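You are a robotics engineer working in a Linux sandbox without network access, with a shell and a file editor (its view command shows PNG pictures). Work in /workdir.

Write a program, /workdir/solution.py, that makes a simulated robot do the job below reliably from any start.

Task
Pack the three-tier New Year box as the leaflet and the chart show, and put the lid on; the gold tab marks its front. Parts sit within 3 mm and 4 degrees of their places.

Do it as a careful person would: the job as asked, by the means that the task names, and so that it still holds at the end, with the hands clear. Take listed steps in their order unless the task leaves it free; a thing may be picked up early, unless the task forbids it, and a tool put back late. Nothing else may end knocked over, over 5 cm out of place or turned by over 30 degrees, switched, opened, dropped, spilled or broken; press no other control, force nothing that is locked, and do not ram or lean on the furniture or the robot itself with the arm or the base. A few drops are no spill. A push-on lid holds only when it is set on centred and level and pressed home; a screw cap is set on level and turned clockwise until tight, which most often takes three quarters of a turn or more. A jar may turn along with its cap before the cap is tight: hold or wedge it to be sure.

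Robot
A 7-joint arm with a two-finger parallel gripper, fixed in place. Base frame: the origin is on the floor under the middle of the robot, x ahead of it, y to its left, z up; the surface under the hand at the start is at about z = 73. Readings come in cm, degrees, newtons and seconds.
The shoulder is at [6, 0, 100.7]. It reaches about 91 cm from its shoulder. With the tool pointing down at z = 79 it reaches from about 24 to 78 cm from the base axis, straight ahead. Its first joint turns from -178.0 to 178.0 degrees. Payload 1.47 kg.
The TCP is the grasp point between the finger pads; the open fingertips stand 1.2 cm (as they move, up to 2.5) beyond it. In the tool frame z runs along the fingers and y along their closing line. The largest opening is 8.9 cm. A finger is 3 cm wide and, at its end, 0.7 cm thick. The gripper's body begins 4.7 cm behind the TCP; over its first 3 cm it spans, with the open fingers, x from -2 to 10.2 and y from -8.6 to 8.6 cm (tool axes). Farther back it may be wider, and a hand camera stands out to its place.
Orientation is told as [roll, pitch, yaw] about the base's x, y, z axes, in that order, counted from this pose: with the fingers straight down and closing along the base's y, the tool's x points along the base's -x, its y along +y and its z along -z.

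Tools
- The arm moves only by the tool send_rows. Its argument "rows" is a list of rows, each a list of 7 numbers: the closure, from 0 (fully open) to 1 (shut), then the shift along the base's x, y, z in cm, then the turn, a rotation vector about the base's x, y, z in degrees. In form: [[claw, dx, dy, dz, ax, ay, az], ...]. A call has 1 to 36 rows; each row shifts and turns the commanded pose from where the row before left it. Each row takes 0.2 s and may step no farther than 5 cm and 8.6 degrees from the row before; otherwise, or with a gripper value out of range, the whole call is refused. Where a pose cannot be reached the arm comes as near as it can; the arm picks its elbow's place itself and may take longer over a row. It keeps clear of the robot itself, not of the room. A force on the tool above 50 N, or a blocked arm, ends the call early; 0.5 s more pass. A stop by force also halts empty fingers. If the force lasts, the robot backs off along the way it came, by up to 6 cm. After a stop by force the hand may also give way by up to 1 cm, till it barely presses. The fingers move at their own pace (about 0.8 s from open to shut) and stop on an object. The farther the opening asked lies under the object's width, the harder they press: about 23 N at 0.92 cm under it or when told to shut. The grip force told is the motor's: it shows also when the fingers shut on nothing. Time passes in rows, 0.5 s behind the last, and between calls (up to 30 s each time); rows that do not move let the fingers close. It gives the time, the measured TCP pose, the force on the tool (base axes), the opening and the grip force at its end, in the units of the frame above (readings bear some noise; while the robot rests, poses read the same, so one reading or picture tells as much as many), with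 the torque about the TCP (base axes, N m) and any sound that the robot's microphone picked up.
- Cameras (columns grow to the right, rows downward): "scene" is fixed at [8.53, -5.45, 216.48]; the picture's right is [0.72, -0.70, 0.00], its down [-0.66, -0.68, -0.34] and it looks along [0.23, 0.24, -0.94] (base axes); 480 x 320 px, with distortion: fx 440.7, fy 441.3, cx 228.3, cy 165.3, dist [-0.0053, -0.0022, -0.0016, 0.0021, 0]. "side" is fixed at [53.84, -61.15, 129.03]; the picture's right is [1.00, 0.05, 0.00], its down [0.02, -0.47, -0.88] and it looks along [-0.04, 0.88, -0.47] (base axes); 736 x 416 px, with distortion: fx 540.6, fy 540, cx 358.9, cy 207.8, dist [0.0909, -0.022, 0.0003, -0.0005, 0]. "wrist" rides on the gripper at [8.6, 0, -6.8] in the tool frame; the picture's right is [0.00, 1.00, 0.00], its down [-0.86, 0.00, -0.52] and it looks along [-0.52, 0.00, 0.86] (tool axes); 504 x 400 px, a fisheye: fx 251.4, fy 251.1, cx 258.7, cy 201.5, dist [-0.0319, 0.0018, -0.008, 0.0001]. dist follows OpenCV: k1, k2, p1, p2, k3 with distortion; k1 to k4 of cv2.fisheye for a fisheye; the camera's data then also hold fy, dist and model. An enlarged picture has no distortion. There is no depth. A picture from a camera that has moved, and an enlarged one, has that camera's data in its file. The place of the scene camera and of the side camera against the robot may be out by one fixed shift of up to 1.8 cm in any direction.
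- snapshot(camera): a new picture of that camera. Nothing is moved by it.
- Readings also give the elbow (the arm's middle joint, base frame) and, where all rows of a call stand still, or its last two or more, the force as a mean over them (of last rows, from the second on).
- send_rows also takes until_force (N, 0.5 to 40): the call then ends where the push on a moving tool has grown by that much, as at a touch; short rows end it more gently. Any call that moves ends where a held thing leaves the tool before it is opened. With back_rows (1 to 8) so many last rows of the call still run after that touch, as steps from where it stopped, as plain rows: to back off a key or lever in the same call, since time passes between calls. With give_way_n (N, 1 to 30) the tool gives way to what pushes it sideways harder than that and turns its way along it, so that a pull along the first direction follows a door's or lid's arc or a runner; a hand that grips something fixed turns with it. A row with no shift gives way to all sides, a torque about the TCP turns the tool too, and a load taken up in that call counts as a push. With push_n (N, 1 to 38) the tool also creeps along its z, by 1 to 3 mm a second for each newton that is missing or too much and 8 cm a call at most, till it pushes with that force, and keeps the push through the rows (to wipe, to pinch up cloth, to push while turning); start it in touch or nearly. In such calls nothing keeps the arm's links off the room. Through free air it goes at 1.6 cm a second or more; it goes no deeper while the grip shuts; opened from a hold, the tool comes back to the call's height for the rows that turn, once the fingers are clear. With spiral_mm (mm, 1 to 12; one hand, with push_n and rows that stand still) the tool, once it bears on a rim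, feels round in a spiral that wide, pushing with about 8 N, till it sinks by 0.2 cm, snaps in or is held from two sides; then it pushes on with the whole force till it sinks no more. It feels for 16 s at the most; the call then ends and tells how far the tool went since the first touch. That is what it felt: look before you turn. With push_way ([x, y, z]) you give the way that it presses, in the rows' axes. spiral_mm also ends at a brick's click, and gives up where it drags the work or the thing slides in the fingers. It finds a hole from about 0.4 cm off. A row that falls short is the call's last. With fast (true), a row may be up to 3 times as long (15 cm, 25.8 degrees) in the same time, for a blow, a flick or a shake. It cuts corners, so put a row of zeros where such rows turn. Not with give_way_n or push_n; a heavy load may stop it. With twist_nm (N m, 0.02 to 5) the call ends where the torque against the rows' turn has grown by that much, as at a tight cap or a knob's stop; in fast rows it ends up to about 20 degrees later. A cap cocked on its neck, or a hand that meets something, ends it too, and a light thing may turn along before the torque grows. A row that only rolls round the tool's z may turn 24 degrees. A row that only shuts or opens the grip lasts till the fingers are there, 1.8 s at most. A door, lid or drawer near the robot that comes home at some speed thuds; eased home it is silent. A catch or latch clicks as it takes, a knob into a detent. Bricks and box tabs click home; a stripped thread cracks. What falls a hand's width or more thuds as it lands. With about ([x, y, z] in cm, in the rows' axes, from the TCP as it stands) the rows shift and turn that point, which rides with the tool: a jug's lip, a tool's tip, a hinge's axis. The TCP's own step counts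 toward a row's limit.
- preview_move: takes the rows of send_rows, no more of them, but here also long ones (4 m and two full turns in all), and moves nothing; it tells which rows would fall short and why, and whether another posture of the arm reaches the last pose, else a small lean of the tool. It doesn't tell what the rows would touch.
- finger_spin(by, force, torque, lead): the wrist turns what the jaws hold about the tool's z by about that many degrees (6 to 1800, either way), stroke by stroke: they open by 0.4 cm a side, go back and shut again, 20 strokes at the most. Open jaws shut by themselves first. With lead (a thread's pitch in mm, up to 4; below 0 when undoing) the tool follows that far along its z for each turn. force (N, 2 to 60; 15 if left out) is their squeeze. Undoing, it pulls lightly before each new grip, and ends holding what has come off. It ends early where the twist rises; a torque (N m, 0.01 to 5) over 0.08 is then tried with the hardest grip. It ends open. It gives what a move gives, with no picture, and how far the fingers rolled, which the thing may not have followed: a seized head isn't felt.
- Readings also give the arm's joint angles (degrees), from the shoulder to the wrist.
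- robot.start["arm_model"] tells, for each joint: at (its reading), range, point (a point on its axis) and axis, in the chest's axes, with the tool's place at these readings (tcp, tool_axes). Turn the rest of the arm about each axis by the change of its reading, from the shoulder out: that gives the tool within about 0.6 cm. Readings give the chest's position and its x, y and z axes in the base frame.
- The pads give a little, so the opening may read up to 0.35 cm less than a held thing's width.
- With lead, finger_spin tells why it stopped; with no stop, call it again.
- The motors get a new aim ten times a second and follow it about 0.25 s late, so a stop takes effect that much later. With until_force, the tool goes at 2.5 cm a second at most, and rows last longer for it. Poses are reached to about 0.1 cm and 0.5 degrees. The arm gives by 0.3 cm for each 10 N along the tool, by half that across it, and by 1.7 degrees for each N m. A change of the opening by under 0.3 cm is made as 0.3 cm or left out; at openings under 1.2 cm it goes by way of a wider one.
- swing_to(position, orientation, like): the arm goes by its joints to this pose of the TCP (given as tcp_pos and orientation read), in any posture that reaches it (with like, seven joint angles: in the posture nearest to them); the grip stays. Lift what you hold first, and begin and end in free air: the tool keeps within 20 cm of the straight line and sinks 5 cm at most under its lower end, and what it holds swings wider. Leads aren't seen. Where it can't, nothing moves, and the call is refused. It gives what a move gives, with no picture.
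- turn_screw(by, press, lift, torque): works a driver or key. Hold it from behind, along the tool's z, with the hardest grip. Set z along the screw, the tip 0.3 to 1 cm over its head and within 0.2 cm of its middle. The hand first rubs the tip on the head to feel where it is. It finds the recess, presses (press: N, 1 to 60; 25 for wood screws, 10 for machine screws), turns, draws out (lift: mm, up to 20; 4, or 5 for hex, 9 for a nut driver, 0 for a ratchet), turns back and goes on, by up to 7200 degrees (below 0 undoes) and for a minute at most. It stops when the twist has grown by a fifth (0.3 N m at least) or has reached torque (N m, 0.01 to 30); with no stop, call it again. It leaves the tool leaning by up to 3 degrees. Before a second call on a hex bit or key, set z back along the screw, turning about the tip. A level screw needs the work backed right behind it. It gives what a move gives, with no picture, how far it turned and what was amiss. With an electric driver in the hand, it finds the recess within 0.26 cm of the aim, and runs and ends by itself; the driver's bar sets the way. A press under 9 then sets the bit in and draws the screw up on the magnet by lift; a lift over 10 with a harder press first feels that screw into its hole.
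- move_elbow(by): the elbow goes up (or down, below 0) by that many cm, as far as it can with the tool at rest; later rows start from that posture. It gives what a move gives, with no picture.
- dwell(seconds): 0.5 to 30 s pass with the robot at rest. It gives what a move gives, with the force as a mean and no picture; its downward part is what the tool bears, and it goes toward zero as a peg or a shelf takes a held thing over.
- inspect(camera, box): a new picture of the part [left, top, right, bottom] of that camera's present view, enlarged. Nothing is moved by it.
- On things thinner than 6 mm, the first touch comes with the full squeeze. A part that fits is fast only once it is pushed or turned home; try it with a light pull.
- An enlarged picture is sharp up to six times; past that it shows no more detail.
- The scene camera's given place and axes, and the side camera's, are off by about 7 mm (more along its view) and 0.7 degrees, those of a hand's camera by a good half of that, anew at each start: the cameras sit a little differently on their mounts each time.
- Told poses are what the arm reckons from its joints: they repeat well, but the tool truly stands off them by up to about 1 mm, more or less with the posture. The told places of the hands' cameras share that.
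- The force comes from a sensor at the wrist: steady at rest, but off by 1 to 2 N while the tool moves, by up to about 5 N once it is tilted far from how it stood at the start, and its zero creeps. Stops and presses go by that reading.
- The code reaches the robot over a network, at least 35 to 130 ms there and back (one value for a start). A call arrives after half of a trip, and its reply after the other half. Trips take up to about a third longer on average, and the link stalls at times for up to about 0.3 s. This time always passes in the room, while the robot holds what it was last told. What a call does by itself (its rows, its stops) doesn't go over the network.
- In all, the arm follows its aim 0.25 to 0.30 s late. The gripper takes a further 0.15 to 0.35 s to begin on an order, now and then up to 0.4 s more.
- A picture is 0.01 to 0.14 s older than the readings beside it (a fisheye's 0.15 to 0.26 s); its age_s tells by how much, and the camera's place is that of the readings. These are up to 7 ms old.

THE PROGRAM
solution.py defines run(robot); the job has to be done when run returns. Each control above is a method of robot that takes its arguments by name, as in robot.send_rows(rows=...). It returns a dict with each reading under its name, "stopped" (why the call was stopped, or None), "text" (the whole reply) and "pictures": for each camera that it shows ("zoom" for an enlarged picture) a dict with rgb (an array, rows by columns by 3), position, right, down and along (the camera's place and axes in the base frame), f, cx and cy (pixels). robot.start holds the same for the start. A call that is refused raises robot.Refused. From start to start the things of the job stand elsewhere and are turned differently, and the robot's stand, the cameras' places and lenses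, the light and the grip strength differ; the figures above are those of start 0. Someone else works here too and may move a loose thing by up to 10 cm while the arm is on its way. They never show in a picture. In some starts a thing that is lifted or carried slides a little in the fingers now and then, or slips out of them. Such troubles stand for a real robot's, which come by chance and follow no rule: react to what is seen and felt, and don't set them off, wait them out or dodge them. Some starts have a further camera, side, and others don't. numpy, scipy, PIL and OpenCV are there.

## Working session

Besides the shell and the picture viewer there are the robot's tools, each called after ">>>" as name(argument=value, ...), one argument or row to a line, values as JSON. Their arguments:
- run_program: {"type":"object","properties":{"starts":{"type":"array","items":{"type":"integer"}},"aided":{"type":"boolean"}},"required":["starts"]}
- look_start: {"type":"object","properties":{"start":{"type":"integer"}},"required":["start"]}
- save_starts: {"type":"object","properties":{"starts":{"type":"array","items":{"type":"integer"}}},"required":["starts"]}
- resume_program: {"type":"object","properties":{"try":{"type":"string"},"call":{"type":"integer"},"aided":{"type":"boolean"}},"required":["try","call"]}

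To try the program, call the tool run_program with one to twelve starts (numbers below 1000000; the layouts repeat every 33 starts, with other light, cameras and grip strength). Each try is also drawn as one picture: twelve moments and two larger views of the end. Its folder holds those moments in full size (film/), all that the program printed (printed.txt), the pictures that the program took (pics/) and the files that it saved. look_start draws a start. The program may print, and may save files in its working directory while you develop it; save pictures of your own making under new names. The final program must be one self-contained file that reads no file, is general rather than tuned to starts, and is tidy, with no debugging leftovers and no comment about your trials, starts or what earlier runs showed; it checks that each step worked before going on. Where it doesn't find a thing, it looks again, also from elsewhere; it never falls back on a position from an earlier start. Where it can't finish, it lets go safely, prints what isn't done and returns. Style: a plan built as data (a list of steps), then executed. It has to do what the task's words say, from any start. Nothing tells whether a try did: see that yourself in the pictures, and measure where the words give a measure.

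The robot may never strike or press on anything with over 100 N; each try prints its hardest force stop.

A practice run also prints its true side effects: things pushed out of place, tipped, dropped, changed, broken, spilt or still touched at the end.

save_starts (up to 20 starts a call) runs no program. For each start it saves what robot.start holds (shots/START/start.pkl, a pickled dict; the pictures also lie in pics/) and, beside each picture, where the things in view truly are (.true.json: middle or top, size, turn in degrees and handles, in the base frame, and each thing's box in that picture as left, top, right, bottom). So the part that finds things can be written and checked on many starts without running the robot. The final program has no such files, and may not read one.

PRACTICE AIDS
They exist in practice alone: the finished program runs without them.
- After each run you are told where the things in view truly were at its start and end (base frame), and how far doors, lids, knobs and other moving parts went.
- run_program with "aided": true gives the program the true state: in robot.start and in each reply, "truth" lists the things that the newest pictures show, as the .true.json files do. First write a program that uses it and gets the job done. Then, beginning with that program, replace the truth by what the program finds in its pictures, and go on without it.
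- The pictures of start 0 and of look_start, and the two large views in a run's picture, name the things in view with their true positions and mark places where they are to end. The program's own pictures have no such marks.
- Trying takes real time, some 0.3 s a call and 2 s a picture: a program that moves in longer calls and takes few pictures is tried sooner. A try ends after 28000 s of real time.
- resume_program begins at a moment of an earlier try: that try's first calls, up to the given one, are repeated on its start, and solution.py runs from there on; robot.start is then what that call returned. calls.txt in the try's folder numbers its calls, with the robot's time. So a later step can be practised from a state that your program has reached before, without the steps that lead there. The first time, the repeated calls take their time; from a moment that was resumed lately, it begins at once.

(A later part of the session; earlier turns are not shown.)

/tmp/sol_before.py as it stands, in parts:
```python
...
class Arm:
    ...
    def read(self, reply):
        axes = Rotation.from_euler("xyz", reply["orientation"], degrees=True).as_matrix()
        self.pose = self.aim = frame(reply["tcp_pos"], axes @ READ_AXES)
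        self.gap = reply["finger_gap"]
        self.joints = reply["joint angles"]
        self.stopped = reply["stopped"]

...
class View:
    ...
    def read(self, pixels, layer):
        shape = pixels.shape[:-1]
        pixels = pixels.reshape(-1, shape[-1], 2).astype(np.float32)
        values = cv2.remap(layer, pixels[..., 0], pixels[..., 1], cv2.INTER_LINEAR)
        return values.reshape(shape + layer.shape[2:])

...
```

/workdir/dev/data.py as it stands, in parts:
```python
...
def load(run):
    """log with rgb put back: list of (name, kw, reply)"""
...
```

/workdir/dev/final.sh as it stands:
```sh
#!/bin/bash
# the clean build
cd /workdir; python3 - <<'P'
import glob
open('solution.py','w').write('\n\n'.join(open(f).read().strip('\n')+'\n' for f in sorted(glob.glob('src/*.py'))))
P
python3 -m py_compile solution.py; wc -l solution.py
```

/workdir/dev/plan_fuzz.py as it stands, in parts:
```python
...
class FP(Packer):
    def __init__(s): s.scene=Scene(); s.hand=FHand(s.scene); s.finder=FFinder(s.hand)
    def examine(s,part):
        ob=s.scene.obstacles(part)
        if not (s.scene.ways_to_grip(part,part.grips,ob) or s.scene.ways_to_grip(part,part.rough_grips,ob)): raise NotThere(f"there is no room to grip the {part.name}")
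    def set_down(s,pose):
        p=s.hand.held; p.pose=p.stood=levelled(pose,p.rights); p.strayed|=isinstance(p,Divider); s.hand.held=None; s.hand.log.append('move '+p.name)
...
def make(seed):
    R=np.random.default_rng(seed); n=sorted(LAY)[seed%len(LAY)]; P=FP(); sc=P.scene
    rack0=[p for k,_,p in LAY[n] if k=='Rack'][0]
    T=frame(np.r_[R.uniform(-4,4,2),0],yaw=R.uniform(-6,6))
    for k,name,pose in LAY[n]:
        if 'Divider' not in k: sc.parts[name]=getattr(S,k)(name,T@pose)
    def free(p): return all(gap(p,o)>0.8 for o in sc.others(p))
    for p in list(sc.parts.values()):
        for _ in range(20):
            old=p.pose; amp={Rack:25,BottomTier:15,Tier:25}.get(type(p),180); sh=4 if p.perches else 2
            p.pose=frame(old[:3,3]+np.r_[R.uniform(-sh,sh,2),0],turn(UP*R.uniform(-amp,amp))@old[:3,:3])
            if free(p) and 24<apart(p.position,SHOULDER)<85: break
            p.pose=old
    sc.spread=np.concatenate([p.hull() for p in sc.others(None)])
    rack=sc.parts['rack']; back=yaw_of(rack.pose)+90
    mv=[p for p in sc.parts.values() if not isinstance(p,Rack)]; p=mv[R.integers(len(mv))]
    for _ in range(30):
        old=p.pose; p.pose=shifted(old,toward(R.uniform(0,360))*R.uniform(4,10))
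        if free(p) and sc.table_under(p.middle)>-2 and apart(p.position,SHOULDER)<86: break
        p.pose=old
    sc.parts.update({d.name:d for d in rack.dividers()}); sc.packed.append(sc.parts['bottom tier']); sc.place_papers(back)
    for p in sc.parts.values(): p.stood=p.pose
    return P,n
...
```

```bash
cd /workdir; for s in 12 15 17 5 4; do echo "== $s"; grep -v '^$' runs/052_start$s/printed.txt | sed -n '/done: find/,$p' | grep  "NEXT\|DRAG\|NUDGE\|^[a-zS]\|stopped\|FELL\|LOCATED\|measure Tray" | cut -c1-190; done
```

```text
== 12
done: find the parts
   [76] NEXT first lower divider of 28 ways: width 0.4 open 1.5 pick [50.   48.64 78.1 ] up [ 0.  0. -1.] -> place [ 49.13 -14.25  77.3 ] up [ 0.  0. -1.] part up [0. 0. 1.]
   [95] FELL BACK first lower divider True
first lower divider: off [ 0.03  0.13 -0.32] turn [ 0.   0.  -0.3] 
done: bottom tier: divider from left to right
   [120] measure Tray prawn tray: at [ 62.88 -37.69  75.67] yaw 52.5 tilt 5.7 d [-0.15  0.04  0.08] sup 0.97
   [120] DRAG prawn tray (array([ 65.73, -34.79,  80.43]), array([ 0.34, -0.  , -0.94]), array([-2.42,  3.79,  0.  ])) 0 s
   [129] measure Tray : at [ 63.17 -35.69  75.6 ] yaw 75.1 tilt 5.4 d [-0.05  0.17 -0.6 ] sup 1.00
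   [133] measure Tray prawn tray: at [ 63.2  -35.6   75.84] yaw 75.3 tilt 7.0 d [ 0.12 -0.01  0.23] sup 0.97
   [133] NEXT prawn tray of 1 ways: width 4.6 open 7.0 pick [ 63.31 -35.34  77.53] up [ 0.62  0.02 -0.79] -> place [ 48.41 -12.66  76.65] up [ 0.71 -0.   -0.71] part up [0. 0. 1.]
   [138] send_rows stopped: stopped in row 6: the held thing left the tool; the commanded pose is now the measured one at [63.35, -35.38, 81.05] F [0.6, -0.8, 0.4] M [0.16, 0.07, -0.08]
prawn tray: the prawn tray slipped out of the fingers
   [144] measure Tray : at [ 63.   -35.83  75.58] yaw 72.0 tilt 5.2 d [-0.26  0.14 -0.62] sup 1.00
   [150] measure Tray prawn tray: at [ 62.95 -35.83  75.89] yaw 72.1 tilt 7.4 d [0.01 0.06 0.31] sup 0.98
   [150] DRAG prawn tray (array([ 64.63, -32.12,  80.85]), array([ 0.34, -0.  , -0.94]), array([-1.39, -0.56,  0.  ])) 0 s
   [159] measure Tray : at [ 63.13 -36.42  75.72] yaw 84.6 tilt 7.6 d [-0.16  0.24 -0.48] sup 1.00
   [163] measure Tray prawn tray: at [ 63.18 -36.36  75.88] yaw 84.6 tilt 6.9 d [ 0.09 -0.05  0.15] sup 0.91
   [163] NEXT prawn tray of 2 ways: width 4.6 open 7.0 pick [ 63.19 -36.22  77.59] up [ 0.39 -0.01 -0.92] -> place [ 48.51 -12.76  76.68] up [ 0.5  -0.   -0.87] part up [0. 0. 1.]
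   [178] measure Tray prawn tray: at [ 48.74 -13.14  76.14] yaw -45.3 tilt 0.9 d [ 0.01 -0.12  0.09] sup 0.90
prawn tray: off [-0.09 -0.02  0.02] turn [0.  0.  0.8] 
done: top tier: prawns
real time 491 s, cpu 55 s, 195 calls
== 15
done: find the parts
   [76] NEXT first lower divider of 30 ways: width 0.4 open 1.5 pick [51.51 53.03 78.49] up [ 0.34 -0.   -0.94] -> place [ 51.47 -17.7   77.69] up [ 0.34 -0.   -0.94] part up [0. 0. 1.]
   [93] FELL BACK first lower divider True
first lower divider: off [ 0.03  0.13 -0.16] turn [ 0.   0.  -0.1] 
done: bottom tier: divider from left to right
   [118] measure Tray prawn tray: at [ 36.94 -37.81  75.03] yaw 83.8 tilt 0.7 d [ 0.06  0.03 -0.07] sup 0.98
prawn tray: off [-0.05  0.06  0.02] turn [0.  0.  0.5] 
done: top tier: prawns
real time 367 s, cpu 30 s, 135 calls
== 17
done: find the parts
   [76] NEXT first lower divider of 30 ways: width 0.4 open 1.5 pick [55.72 42.66 78.1 ] up [ 0.  0. -1.] -> place [ 52.84 -19.92  77.3 ] up [ 0.  0. -1.] part up [0. 0. 1.]
   [93] FELL BACK first lower divider True
first lower divider: off [-0.02  0.02  0.1 ] turn [ 0.   0.  -0.2] 
done: bottom tier: divider from left to right
   [116] measure Tray prawn tray: at [ 43.95 -32.15  75.81] yaw 107.9 tilt 12.9 d [-0.01 -0.04  0.17] sup 0.93
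   [116] NEXT prawn tray of 8 ways: width 4.6 open 7.0 pick [ 43.69 -32.17  76.96] up [ 0.06 -0.22 -0.97] -> place [ 51.   -24.5   76.18] up [ 0.  0. -1.] part up [0. 0. 1.]
   [130] measure Tray prawn tray: at [ 50.94 -24.54  76.01] yaw -75.2 tilt 0.3 d [-0.01 -0.05 -0.07] sup 0.97
prawn tray: off [-0.16 -0.   -0.02] turn [0.  0.  0.2] 
done: top tier: prawns
real time 395 s, cpu 33 s, 147 calls
== 5
done: find the parts
first lower divider: off [0.01 0.03 0.09] turn [0.  0.  0.1] 
done: bottom tier: divider from left to right
   [99] measure Tray prawn tray: at [ 71.7  -32.52  74.89] yaw 101.0 tilt 0.4 d [0.03 0.11 0.03] sup 0.90
   [99] NEXT prawn tray of 1 ways: width 4.6 open 7.0 pick [ 71.61 -32.04  76.53] up [ 0.71  0.   -0.71] -> place [ 53.77 -27.    76.65] up [ 0.71 -0.   -0.71] part up [0. 0. 1.]
   [114] measure Tray prawn tray: at [ 54.39 -26.98  76.07] yaw -0.1 tilt 0.5 d [0.09 0.03 0.12] sup 0.98
prawn tray: off [ 0.04 -0.05 -0.02] turn [0.  0.  0.4] 
done: top tier: prawns
real time 335 s, cpu 29 s, 131 calls
== 4
done: find the parts
first lower divider: off [-0.02  0.05  0.09] turn [ 0.   0.  -0.3] 
done: bottom tier: divider from left to right
   [102] measure Tray prawn tray: at [ 48.89 -48.86  74.97] yaw 31.3 tilt 1.3 d [ 0.17  0.02 -0.1 ] sup 0.93
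prawn tray: off [-0.15 -0.04 -0.02] turn [ 0.   0.  -0.5] 
done: top tier: prawns
real time 327 s, cpu 39 s, 119 calls
```

```bash
cd /workdir; bash dev/final.sh; cd dev; python3 - <<'E'
s=open('plan_fuzz.py').read()
a=s.index("    def examine(s,part):"); b=s.index("    def set_down")
s=s[:a]+"    def examine(s,part): pass\n"+s[b:]
s=s.replace("p=mv[R.integers(len(mv))]","p=mv[R.integers(len(mv))] if seed%4>1 else [q for q in mv if not isinstance(q,Cup)][R.integers(5)]")
open('plan_fuzz.py','w').write(s)
E
export OMP_NUM_THREADS=1 OPENBLAS_NUM_THREADS=1; (for s in 32 86; do python3 plan_fuzz.py $s $((s+1)) 1; done > /tmp/f1.txt 2>&1; timeout 1050 python3 plan_fuzz.py 1000 1400 2 >> /tmp/f1.txt 2>&1 ) & (for s in 106 133; do python3 plan_fuzz.py $s $((s+1)) 1; done > /tmp/f2.txt 2>&1; timeout 1050 python3 plan_fuzz.py 1001 1400 2 >> /tmp/f2.txt 2>&1); wait; cat /tmp/f1.txt /tmp/f2.txt | grep -c ' ok '; cat /tmp/f1.txt /tmp/f2.txt | grep -v ' ok ' | cut -c1-330
```

```text
2299 solution.py
Still running in the background as job /tmp/bash_jobs.1000/3da0d15f78fd (pid 20677).
```

```bash
cat /tmp/bash_jobs.1000/3da0d15f78fd/stdout; head -2 /tmp/f1.txt /tmp/f2.txt | cut -c1-200; cat /tmp/f1.txt /tmp/f2.txt | grep 'drag\|divider' | cut -c1-200
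```

```text
2299 solution.py
146
133 25 FAIL make room round the box: there is no room to grip the prawn tray r 81 az -24 rel 113 tilt 10 box 57 near [] ['move kelp roll'] 5s
==> /tmp/f1.txt <==
32 5 ok ['move lotus root', 'drag prawn tray', 'move salmon roe'] 11s
86 5 ok ['move lotus root', 'drag prawn tray', 'move salmon roe'] 13s

==> /tmp/f2.txt <==
106 25 ok ['move kelp roll', 'drag prawn tray', 'move prawn tray', 'move black bean', 'move salmon roe'] 17s
133 25 FAIL make room round the box: there is no room to grip the prawn tray r 81 az -24 rel 113 tilt 10 box 57 near [] ['move kelp roll'] 5s
32 5 ok ['move lotus root', 'drag prawn tray', 'move salmon roe'] 11s
86 5 ok ['move lotus root', 'drag prawn tray', 'move salmon roe'] 13s
1106 26 ok ['move first lower divider', 'move carrot', 'move lotus root', 'move kelp roll', 'move fish cake', 'move egg roll'] 24s
1112 5 ok ['move lotus root', 'drag prawn tray', 'move salmon roe', 'move fish cake'] 17s
1122 15 ok ['move first lower divider', 'move salmon roe', 'move fish cake'] 13s
106 25 ok ['move kelp roll', 'drag prawn tray', 'move prawn tray', 'move black bean', 'move salmon roe'] 17s
1033 7 ok ['move first lower divider', 'move carrot', 'move prawn tray'] 12s
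1079 26 ok ['move first lower divider', 'move carrot', 'move lotus root', 'move kelp roll', 'move chestnut', 'move fish cake', 'move egg roll'] 30s
1085 5 ok ['move lotus root', 'move kelp roll', 'drag prawn tray', 'move salmon roe'] 15s
1087 7 ok ['move carrot', 'drag prawn tray', 'move prawn tray'] 10s
1105 25 ok ['move kelp roll', 'drag prawn tray', 'move prawn tray', 'move black bean', 'move salmon roe'] 18s
1119 12 ok ['move first lower divider'] 5s
1139 5 ok ['move lotus root', 'drag prawn tray', 'move prawn tray', 'move salmon roe'] 10s
```

```bash
cd /workdir; bash dev/final.sh; diff solution_049.py solution.py; python3 - <<'E'
import re,ast
s=open('solution.py').read(); t=ast.parse(s)
names=[n.name for n in ast.walk(t) if isinstance(n,(ast.FunctionDef,ast.ClassDef))]
print([n for n in set(names) if len(re.findall(r'\b'+n+r'\b',s))<2], max(map(len,s.splitlines())))
E
```

```text
2299 solution.py
125,127c125,127
< def backed(hand, by):
<     """A hand pose moved level, away from its camera's side."""
<     return shifted(hand, -toward(heading_and_lean(hand)[0]) * by)
---
> def backed(hand, by, askew=0.0):
>     """A hand pose moved level, away from its camera's side or askew from that."""
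>     return shifted(hand, -toward(heading_and_lean(hand)[0] - askew) * by)
958c958,959
<     grips = [pinch((0, 0, 2.05), 2.25, 4.5, 1.55, pitch) for pitch in (0, 12, 20, 28, 36, -12, -20)]
---
>     grips = [pinch((0, 0, 2.05), 2.25, 4.5, 1.55, pitch, (0, 0, yaw), cost=cost)
>              for pitch in (0, 12, 20, 28, 36, 45, -12, -20) for yaw, cost in ((0, 0.0), (30, 2.0), (-30, 2.0))]
1480a1482,1493
>     def best_place(self, part, grip):
>         """The cost of a part's easiest place in the top tier in some grip, and that place."""
>         costs = [self.cost(self.top_tier.pose @ place @ part.slant @ grip.hand, part.parting, NOTHING) for place in part.places]
>         return min(zip(costs, part.places), key=lambda way: way[0], default=(0.0, None))
> 
>     def ways_to_pack(self, part, obstacles, pose):
>         """Like ways_to_grip, with the place as well, for the grips in which the hand gets there."""
>         ends = [(grip, *self.best_place(part, grip)) for grip in part.grips]
>         ways = [(cost + extra, grip, stance, place) for grip, extra, place in ends if extra < math.inf
>                 for cost, _, stance in self.ways_to_grip(part, [grip], obstacles, pose)]
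>         return sorted(ways, key=lambda way: way[0])
> 
1483c1496
<         return part.upright(pose) and bool(self.ways_to_grip(part, part.grips, self.obstacles(part, FULL_HEIGHT), pose))
---
>         return part.upright(pose) and bool(self.ways_to_pack(part, self.obstacles(part, FULL_HEIGHT), pose))
2024,2025c2037,2038
<     def examine(self, part):
<         """Measures a small part's height and lean from two sides."""
---
>     def close_views(self, part):
>         """Pictures of a small part from the side and from over its grip; from high up, where there is no room for that."""
2029c2042
<             raise NotThere(f"there is no room to grip the {part.name}")
---
>             return self.finder.views_round(part.position, 8)
2035,2036c2048,2052
<         views = [self.hand.look(hand, part.hull(1.5)) for hand in (side, within_reach(shifted(stance @ grip.hand, UP * 7)))]
<         pose, support = part.measure(views)
---
>         return [self.hand.look(hand, part.hull(1.5)) for hand in (side, within_reach(shifted(stance @ grip.hand, UP * 7)))]
> 
>     def examine(self, part):
>         """Measures a small part's height and lean."""
>         pose, support = part.measure(self.close_views(part))
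2087c2103
<         ways = part.upright(part.pose) and self.scene.ways_to_grip(part, part.grips, self.scene.obstacles(part, box_height))
---
>         ways = part.upright(part.pose) and self.scene.ways_to_pack(part, self.scene.obstacles(part, box_height), part.pose)
2129,2135c2145,2146
<         scene, tier = self.scene, self.scene.top_tier
<         options = []
<         for cost, grip, stance in scene.ways_to_grip(part, part.grips, scene.obstacles(part))[:12]:
<             hands = [(tier.pose @ place @ part.slant @ grip.hand, place) for place in part.places]
<             options += [(cost + scene.cost(hand, part.parting, NOTHING), grip, stance, place) for hand, place in hands]
<         cost, grip, stance, place = min(options, key=lambda option: option[0], default=(math.inf,) * 4)
<         if cost == math.inf:
---
>         ways = self.scene.ways_to_pack(part, self.scene.obstacles(part), part.pose)
>         if not ways:
2137c2148
<         part.pose = stance
---
>         _, grip, part.pose, place = ways[0]
2140c2151
<         part.pose = part.stood = tier.pose @ place
---
>         part.pose = part.stood = self.scene.top_tier.pose @ place
2162c2173
<         """Hovers over the box and measures it and the held part in one picture."""
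---
>         """Hovers over the box and measures it and the held part in one picture. The part's sides hide the box's."""
2164c2175,2177
<             view = self.hand.look(backed(self.hovering(place), part.aside))
---
>             hand = self.hovering(place)
>             askew = wrap(heading_and_lean(hand)[0] - yaw_of(self.scene.top_tier.pose), 90)
>             view = self.hand.look(backed(hand, part.aside, askew))
[] 145
```

>>> run_program(
  starts=[28,29,30,31,32],
  aided=false,
)

```text
start 28: the program ran to its end; ended at 968 s after 490 calls; force stops 0; side effects: none; picture: runs/053_start28/film.png
truly, at the start (base frame, cm): footed bottom tier middle [55.7, 11.9, 76.5], turned -91.0 degrees; lacquer tier middle [42.8, 32.1, 75.9], turned 90.0 degrees; lacquer tier middle [63.0, 30.9, 75.9], turned -95.0 degrees; lacquer lid middle [62.7, 51.5, 74.6], turned -107.0 degrees; long divider middle [50.1, 49.0, 75.6], turned -89.0 degrees; long divider middle [47.1, 48.9, 75.6], turned -89.0 degrees; long divider middle [44.1, 48.8, 75.6], turned -89.0 degrees; long divider middle [41.1, 48.7, 75.6], turned -89.0 degrees; long divider middle [38.1, 48.7, 75.6], turned -89.0 degrees; short divider middle [35.1, 48.8, 75.6], turned -89.0 degrees; taro cup middle [71.2, -17.3, 74.8], turned 121.0 degrees; carrot cup middle [57.6, -15.0, 75.8], turned -90.0 degrees; lotus root cup middle [66.8, -26.1, 75.3], turned -150.0 degrees; kelp roll cup middle [64.7, -33.3, 75.8], turned 176.0 degrees; black bean cup middle [39.5, 5.4, 74.8], turned 127.0 degrees; chestnut cup middle [56.4, -21.4, 75.8], turned 15.0 degrees
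truly, at the end (base frame, cm): footed bottom tier middle [55.7, 11.9, 76.5], turned -91.0 degrees; lacquer tier middle [56.1, 12.0, 82.3], turned 89.0 degrees; lacquer tier middle [56.1, 12.1, 87.5], turned -91.0 degrees; lacquer lid middle [56.2, 12.1, 91.4], turned 179.0 degrees; long divider middle [56.1, 11.9, 76.9], turned -91.0 degrees; long divider middle [56.1, 12.1, 87.3], turned -91.0 degrees; long divider middle [56.1, 12.0, 82.1], turned -91.0 degrees; long divider middle [56.1, 11.9, 76.9], turned 179.0 degrees; long divider middle [56.1, 12.0, 82.1], turned 179.0 degrees; short divider middle [53.0, 12.2, 87.3], turned -1.0 degrees; taro cup middle [60.0, 15.7, 76.9], turned -135.0 degrees; carrot cup middle [59.9, 8.1, 76.9], turned -91.0 degrees; lotus root cup middle [52.4, 15.8, 76.9], turned -140.0 degrees; kelp roll cup middle [52.4, 8.3, 76.9], turned -110.0 degrees; black bean cup middle [59.9, 15.7, 82.1], turned -159.0 degrees; chestnut cup middle [59.8, 8.3, 82.1], turned 89.0 degrees
done: find the parts
done: bottom tier: divider from left to right
done: bottom tier: divider from front to back
done: bottom tier: taro
done: bottom tier: carrot
done: bottom tier: lotus root
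done: bottom tier: kelp roll
done: bottom tier: check
done: make room round the box
done: middle tier on
done: middle tier: divider from left to right
done: middle tier: divider from front to back
done: middle tier: black beans
done: middle tier: chestnuts
done: middle tier: green beans
done: middle tier: salmon roe
done: middle tier: check
done: top tier on
done: top tier: divider from left to right
done: top tier: short divider in the front half
done: top tier: prawns
done: top tier: fish cake
done: top tier: egg roll
done: top tier: check
done: lid on

start 29: the program ran to its end; ended at 1187 s after 581 calls; force stops 0; side effects: none; picture: runs/053_start29/film.png
truly, at the start (base frame, cm): footed bottom tier middle [45.3, 4.8, 76.5], turned -94.0 degrees; lacquer tier middle [36.2, 24.2, 75.9], turned 85.0 degrees; lacquer tier middle [55.3, 25.4, 75.9], turned -95.0 degrees; lacquer lid middle [55.8, 44.5, 74.6], turned -90.0 degrees; long divider middle [44.5, 46.0, 75.6], turned -87.0 degrees; long divider middle [41.5, 45.9, 75.6], turned -87.0 degrees; long divider middle [38.5, 45.7, 75.6], turned -87.0 degrees; long divider middle [35.5, 45.6, 75.6], turned -87.0 degrees; long divider middle [32.5, 45.4, 75.6], turned -87.0 degrees; short divider middle [29.5, 45.5, 75.6], turned -87.0 degrees; taro cup middle [50.1, -47.0, 74.8], turned -21.0 degrees; carrot cup middle [30.7, -0.2, 74.8], turned -179.0 degrees; lotus root cup middle [36.9, -28.6, 75.8], turned 72.0 degrees; kelp roll cup middle [29.3, -21.0, 74.8], turned 174.0 degrees; black bean cup middle [48.7, -12.7, 75.8], turned -154.0 degrees; chestnut cup middle [36.4, -10.1, 75.8], turned -145.0 degrees
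truly, at the end (base frame, cm): footed bottom tier middle [43.8, 2.3, 76.5], turned -94.0 degrees; lacquer tier middle [44.3, 2.3, 82.3], turned 86.0 degrees; lacquer tier middle [44.2, 2.4, 87.5], turned -94.0 degrees; lacquer lid middle [44.3, 2.3, 91.4], turned -94.0 degrees; long divider middle [44.2, 2.2, 76.9], turned -94.0 degrees; long divider middle [44.2, 2.3, 87.3], turned -94.0 degrees; long divider middle [44.2, 2.3, 82.1], turned -94.0 degrees; long divider middle [44.2, 2.2, 76.9], turned 176.0 degrees; long divider middle [44.2, 2.3, 82.1], turned 176.0 degrees; short divider middle [41.0, 2.5, 87.3], turned -4.0 degrees; taro cup middle [48.3, 5.8, 76.9], turned 65.0 degrees; carrot cup middle [47.8, -1.7, 76.9], turned -138.0 degrees; lotus root cup middle [40.9, 6.2, 76.9], turned 158.0 degrees; kelp roll cup middle [40.4, -1.3, 76.9], turned -101.0 degrees; black bean cup middle [48.3, 5.9, 82.1], turned -38.0 degrees; chestnut cup middle [47.8, -1.6, 82.1], turned -15.0 degrees
done: find the parts
done: bottom tier: divider from left to right
done: bottom tier: divider from front to back
done: bottom tier: taro
done: bottom tier: carrot
done: bottom tier: lotus root
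done: bottom tier: kelp roll
done: bottom tier: check
done: make room round the box
done: middle tier on
done: middle tier: divider from left to right
done: middle tier: divider from front to back
done: middle tier: black beans
done: middle tier: chestnuts
done: middle tier: green beans
done: middle tier: salmon roe
done: middle tier: check
done: top tier on
done: top tier: divider from left to right
done: top tier: short divider in the front half
done: top tier: prawns
done: top tier: fish cake
done: top tier: egg roll
done: top tier: check
done: lid on

start 30: the program ran to its end; ended at 1039 s after 514 calls; force stops 0; side effects: none; picture: runs/053_start30/film.png
truly, at the start (base frame, cm): footed bottom tier middle [61.0, 4.7, 76.5], turned 3.0 degrees; lacquer tier middle [41.3, 22.9, 75.9], turned -96.0 degrees; lacquer tier middle [60.2, 24.6, 75.9], turned -89.0 degrees; lacquer lid middle [60.9, 46.8, 74.6], turned -91.0 degrees; long divider middle [50.0, 48.2, 75.6], turned -93.0 degrees; long divider middle [47.0, 48.4, 75.6], turned -93.0 degrees; long divider middle [44.0, 48.5, 75.6], turned -93.0 degrees; long divider middle [41.0, 48.7, 75.6], turned -93.0 degrees; long divider middle [38.0, 48.8, 75.6], turned -93.0 degrees; short divider middle [35.1, 49.2, 75.6], turned -93.0 degrees; taro cup middle [46.1, 7.0, 74.8], turned 33.0 degrees; carrot cup middle [39.7, -2.0, 74.8], turned 159.0 degrees; lotus root cup middle [49.7, -19.8, 75.8], turned 91.0 degrees; kelp roll cup middle [41.4, -19.0, 75.8], turned -164.0 degrees; black bean cup middle [36.4, -30.8, 75.3], turned 166.0 degrees; chestnut cup middle [69.0, -20.0, 74.8], turned 82.0 degrees
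truly, at the end (base frame, cm): footed bottom tier middle [61.0, 4.7, 76.5], turned 3.0 degrees; lacquer tier middle [61.1, 5.1, 87.5], turned -178.0 degrees; lacquer tier middle [61.0, 5.1, 82.3], turned -88.0 degrees; lacquer lid middle [61.2, 5.0, 91.4], turned -88.0 degrees; long divider middle [61.0, 5.1, 76.9], turned -178.0 degrees; long divider middle [61.1, 5.0, 87.3], turned -178.0 degrees; long divider middle [61.0, 5.1, 82.1], turned -177.0 degrees; long divider middle [61.0, 5.1, 76.9], turned -87.0 degrees; long divider middle [61.0, 5.2, 82.1], turned -88.0 degrees; short divider middle [61.2, 1.8, 87.3], turned 92.0 degrees; taro cup middle [57.1, 8.7, 76.9], turned 50.0 degrees; carrot cup middle [64.6, 9.1, 76.9], turned -153.0 degrees; lotus root cup middle [57.5, 1.1, 76.9], turned 79.0 degrees; kelp roll cup middle [65.0, 1.4, 76.9], turned -177.0 degrees; black bean cup middle [57.2, 8.7, 82.1], turned -144.0 degrees; chestnut cup middle [64.7, 9.1, 82.1], turned 159.0 degrees
done: find the parts
done: bottom tier: divider from left to right
done: bottom tier: divider from front to back
done: bottom tier: taro
done: bottom tier: carrot
done: bottom tier: lotus root
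done: bottom tier: kelp roll
done: bottom tier: check
done: make room round the box
done: middle tier on
done: middle tier: divider from left to right
done: middle tier: divider from front to back
done: middle tier: black beans
done: middle tier: chestnuts
done: middle tier: green beans
done: middle tier: salmon roe
done: middle tier: check
done: top tier on
done: top tier: divider from left to right
done: top tier: short divider in the front half
done: top tier: prawns
done: top tier: fish cake
done: top tier: egg roll
done: top tier: check
done: lid on

start 31: the program ran to its end; ended at 1078 s after 517 calls; force stops 0; side effects: none; picture: runs/053_start31/film.png
truly, at the start (base frame, cm): footed bottom tier middle [60.6, 6.5, 76.5], turned -5.0 degrees; lacquer tier middle [40.3, 26.9, 75.9], turned -88.0 degrees; lacquer tier middle [63.7, 29.7, 75.9], turned -110.0 degrees; lacquer lid middle [61.1, 50.7, 74.6], turned 98.0 degrees; long divider middle [49.2, 44.4, 75.6], turned -88.0 degrees; long divider middle [46.2, 44.3, 75.6], turned -88.0 degrees; long divider middle [43.2, 44.2, 75.6], turned -88.0 degrees; long divider middle [40.2, 44.1, 75.6], turned -88.0 degrees; long divider middle [37.2, 44.0, 75.6], turned -88.0 degrees; short divider middle [34.2, 44.1, 75.6], turned -88.0 degrees; taro cup middle [34.6, -20.3, 74.8], turned -175.0 degrees; carrot cup middle [71.3, -25.7, 74.8], turned 40.0 degrees; lotus root cup middle [45.7, 8.5, 74.8], turned 146.0 degrees; kelp roll cup middle [42.3, -21.3, 75.8], turned 97.0 degrees; black bean cup middle [37.0, 3.0, 74.8], turned -85.0 degrees; chestnut cup middle [71.3, -8.1, 74.8], turned -67.0 degrees
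truly, at the end (base frame, cm): footed bottom tier middle [60.7, 6.5, 76.5], turned -5.0 degrees; lacquer tier middle [60.8, 7.0, 82.3], turned -95.0 degrees; lacquer tier middle [60.8, 6.9, 87.5], turned 175.0 degrees; lacquer lid middle [60.8, 6.9, 91.4], turned 85.0 degrees; long divider middle [60.7, 6.9, 76.9], turned 175.0 degrees; long divider middle [60.8, 6.9, 87.3], turned 175.0 degrees; long divider middle [60.8, 7.0, 82.1], turned 175.0 degrees; long divider middle [60.7, 6.9, 76.9], turned -95.0 degrees; long divider middle [60.8, 7.0, 82.1], turned -95.0 degrees; short divider middle [60.5, 3.7, 87.3], turned 84.0 degrees; taro cup middle [57.3, 11.1, 76.9], turned -106.0 degrees; carrot cup middle [64.8, 10.3, 76.9], turned 140.0 degrees; lotus root cup middle [56.7, 3.6, 76.9], turned 171.0 degrees; kelp roll cup middle [64.1, 2.9, 76.9], turned 166.0 degrees; black bean cup middle [57.4, 11.1, 82.1], turned -46.0 degrees; chestnut cup middle [64.9, 10.5, 82.1], turned -13.0 degrees
done: find the parts
done: bottom tier: divider from left to right
done: bottom tier: divider from front to back
done: bottom tier: taro
done: bottom tier: carrot
done: bottom tier: lotus root
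done: bottom tier: kelp roll
done: bottom tier: check
done: make room round the box
done: middle tier on
done: middle tier: divider from left to right
done: middle tier: divider from front to back
done: middle tier: black beans
done: middle tier: chestnuts
done: middle tier: green beans
done: middle tier: salmon roe
done: middle tier: check
done: top tier on
done: top tier: divider from left to right
done: top tier: short divider in the front half
done: top tier: prawns
done: top tier: fish cake
done: top tier: egg roll
done: top tier: check
done: lid on

start 32: the program ran to its end; ended at 995 s after 496 calls; force stops 0; side effects: none; picture: runs/053_start32/film.png
truly, at the start (base frame, cm): footed bottom tier middle [48.6, 16.0, 76.5], turned -90.0 degrees; lacquer tier middle [38.1, 34.4, 75.9], turned -90.0 degrees; lacquer tier middle [57.6, 37.0, 75.9], turned -8.0 degrees; lacquer lid middle [55.5, 59.5, 74.6], turned -180.0 degrees; long divider middle [43.5, 54.3, 75.6], turned -88.0 degrees; long divider middle [40.5, 54.1, 75.6], turned -88.0 degrees; long divider middle [37.5, 54.0, 75.6], turned -88.0 degrees; long divider middle [34.5, 53.9, 75.6], turned -88.0 degrees; long divider middle [31.5, 53.8, 75.6], turned -88.0 degrees; short divider middle [28.5, 53.8, 75.6], turned -88.0 degrees; taro cup middle [39.5, -33.7, 74.8], turned 91.0 degrees; carrot cup middle [32.8, 13.1, 74.8], turned -98.0 degrees; lotus root cup middle [64.9, -2.1, 74.8], turned -48.0 degrees; kelp roll cup middle [65.5, -15.4, 74.8], turned -82.0 degrees; black bean cup middle [27.9, -6.5, 74.8], turned -167.0 degrees; chestnut cup middle [64.4, 7.2, 74.8], turned 125.0 degrees
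truly, at the end (base frame, cm): footed bottom tier middle [48.6, 16.0, 76.5], turned -90.0 degrees; lacquer tier middle [49.1, 16.1, 82.3], turned -180.0 degrees; lacquer tier middle [49.0, 16.2, 87.5], turned -90.0 degrees; lacquer lid middle [49.1, 16.2, 91.4], turned 90.0 degrees; long divider middle [49.1, 16.1, 82.1], turned -90.0 degrees; long divider middle [49.1, 16.1, 76.9], turned 180.0 degrees; long divider middle [49.1, 16.1, 82.1], turned 180.0 degrees; short divider middle [45.8, 16.2, 87.3], turned 0.0 degrees; taro cup middle [52.8, 19.8, 76.9], turned -179.0 degrees; carrot cup middle [52.8, 12.3, 76.9], turned -82.0 degrees; lotus root cup middle [45.4, 19.8, 76.9], turned -33.0 degrees; kelp roll cup middle [45.3, 12.3, 76.9], turned 23.0 degrees; black bean cup middle [52.9, 19.9, 82.1], turned -106.0 degrees; chestnut cup middle [52.9, 12.4, 82.1], turned 140.0 degrees; green bean cup middle [45.5, 19.8, 82.1], turned -146.0 degrees; salmon roe cup middle [45.4, 12.4, 82.1], turned -150.0 degrees
done: find the parts
done: bottom tier: divider from left to right
done: bottom tier: divider from front to back
done: bottom tier: taro
done: bottom tier: carrot
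done: bottom tier: lotus root
done: bottom tier: kelp roll
done: bottom tier: check
done: make room round the box
done: middle tier on
done: middle tier: divider from left to right
done: middle tier: divider from front to back
done: middle tier: black beans
done: middle tier: chestnuts
done: middle tier: green beans
done: middle tier: salmon roe
done: middle tier: check
done: top tier on
done: top tier: divider from left to right
done: top tier: short divider in the front half
done: top tier: prawns
done: top tier: fish cake
done: top tier: egg roll
done: top tier: check
done: lid on
```

```bash
cd /workdir; cat > dev/tiers.py <<'E'
"""for each run: the last plain wrist picture over the box before each tier/lid goes on, and the last one"""
import sys,glob,json,cv2,numpy as np,os
rows=[]
for r in sys.argv[1:]:
    run=glob.glob(f'/workdir/runs/{r}')[0]
    F=sorted(glob.glob(run+'/pics/*_wrist.png'),key=lambda f:int(os.path.basename(f).split('_')[0]))
    P=[json.load(open(f[:-4]+'.json')) for f in F]
    last=np.array(P[-1]['position']); pick=[]
    for z in (95.8,101.0,106.2):
        c=[i for i,p in enumerate(P) if abs(p['position'][2]-z)<0.35 and np.hypot(*(np.array(p['position'])-last)[:2])<13]
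        pick.append(c[-1] if c else 0)
    ims=[]
    for i in pick+[len(F)-1]:
        im=cv2.imread(F[i])[0:340,70:450].copy(); cv2.putText(im,r[-7:]+' '+os.path.basename(F[i])[:3],(4,16),0,0.5,(0,255,255),1); ims.append(im)
    rows.append(np.hstack(ims))
cv2.imwrite('/workdir/view/m.png',np.vstack(rows))
E
python3 dev/tiers.py 053_start32 053_start29 053_start30 053_start28
```

```text
(no output)
```

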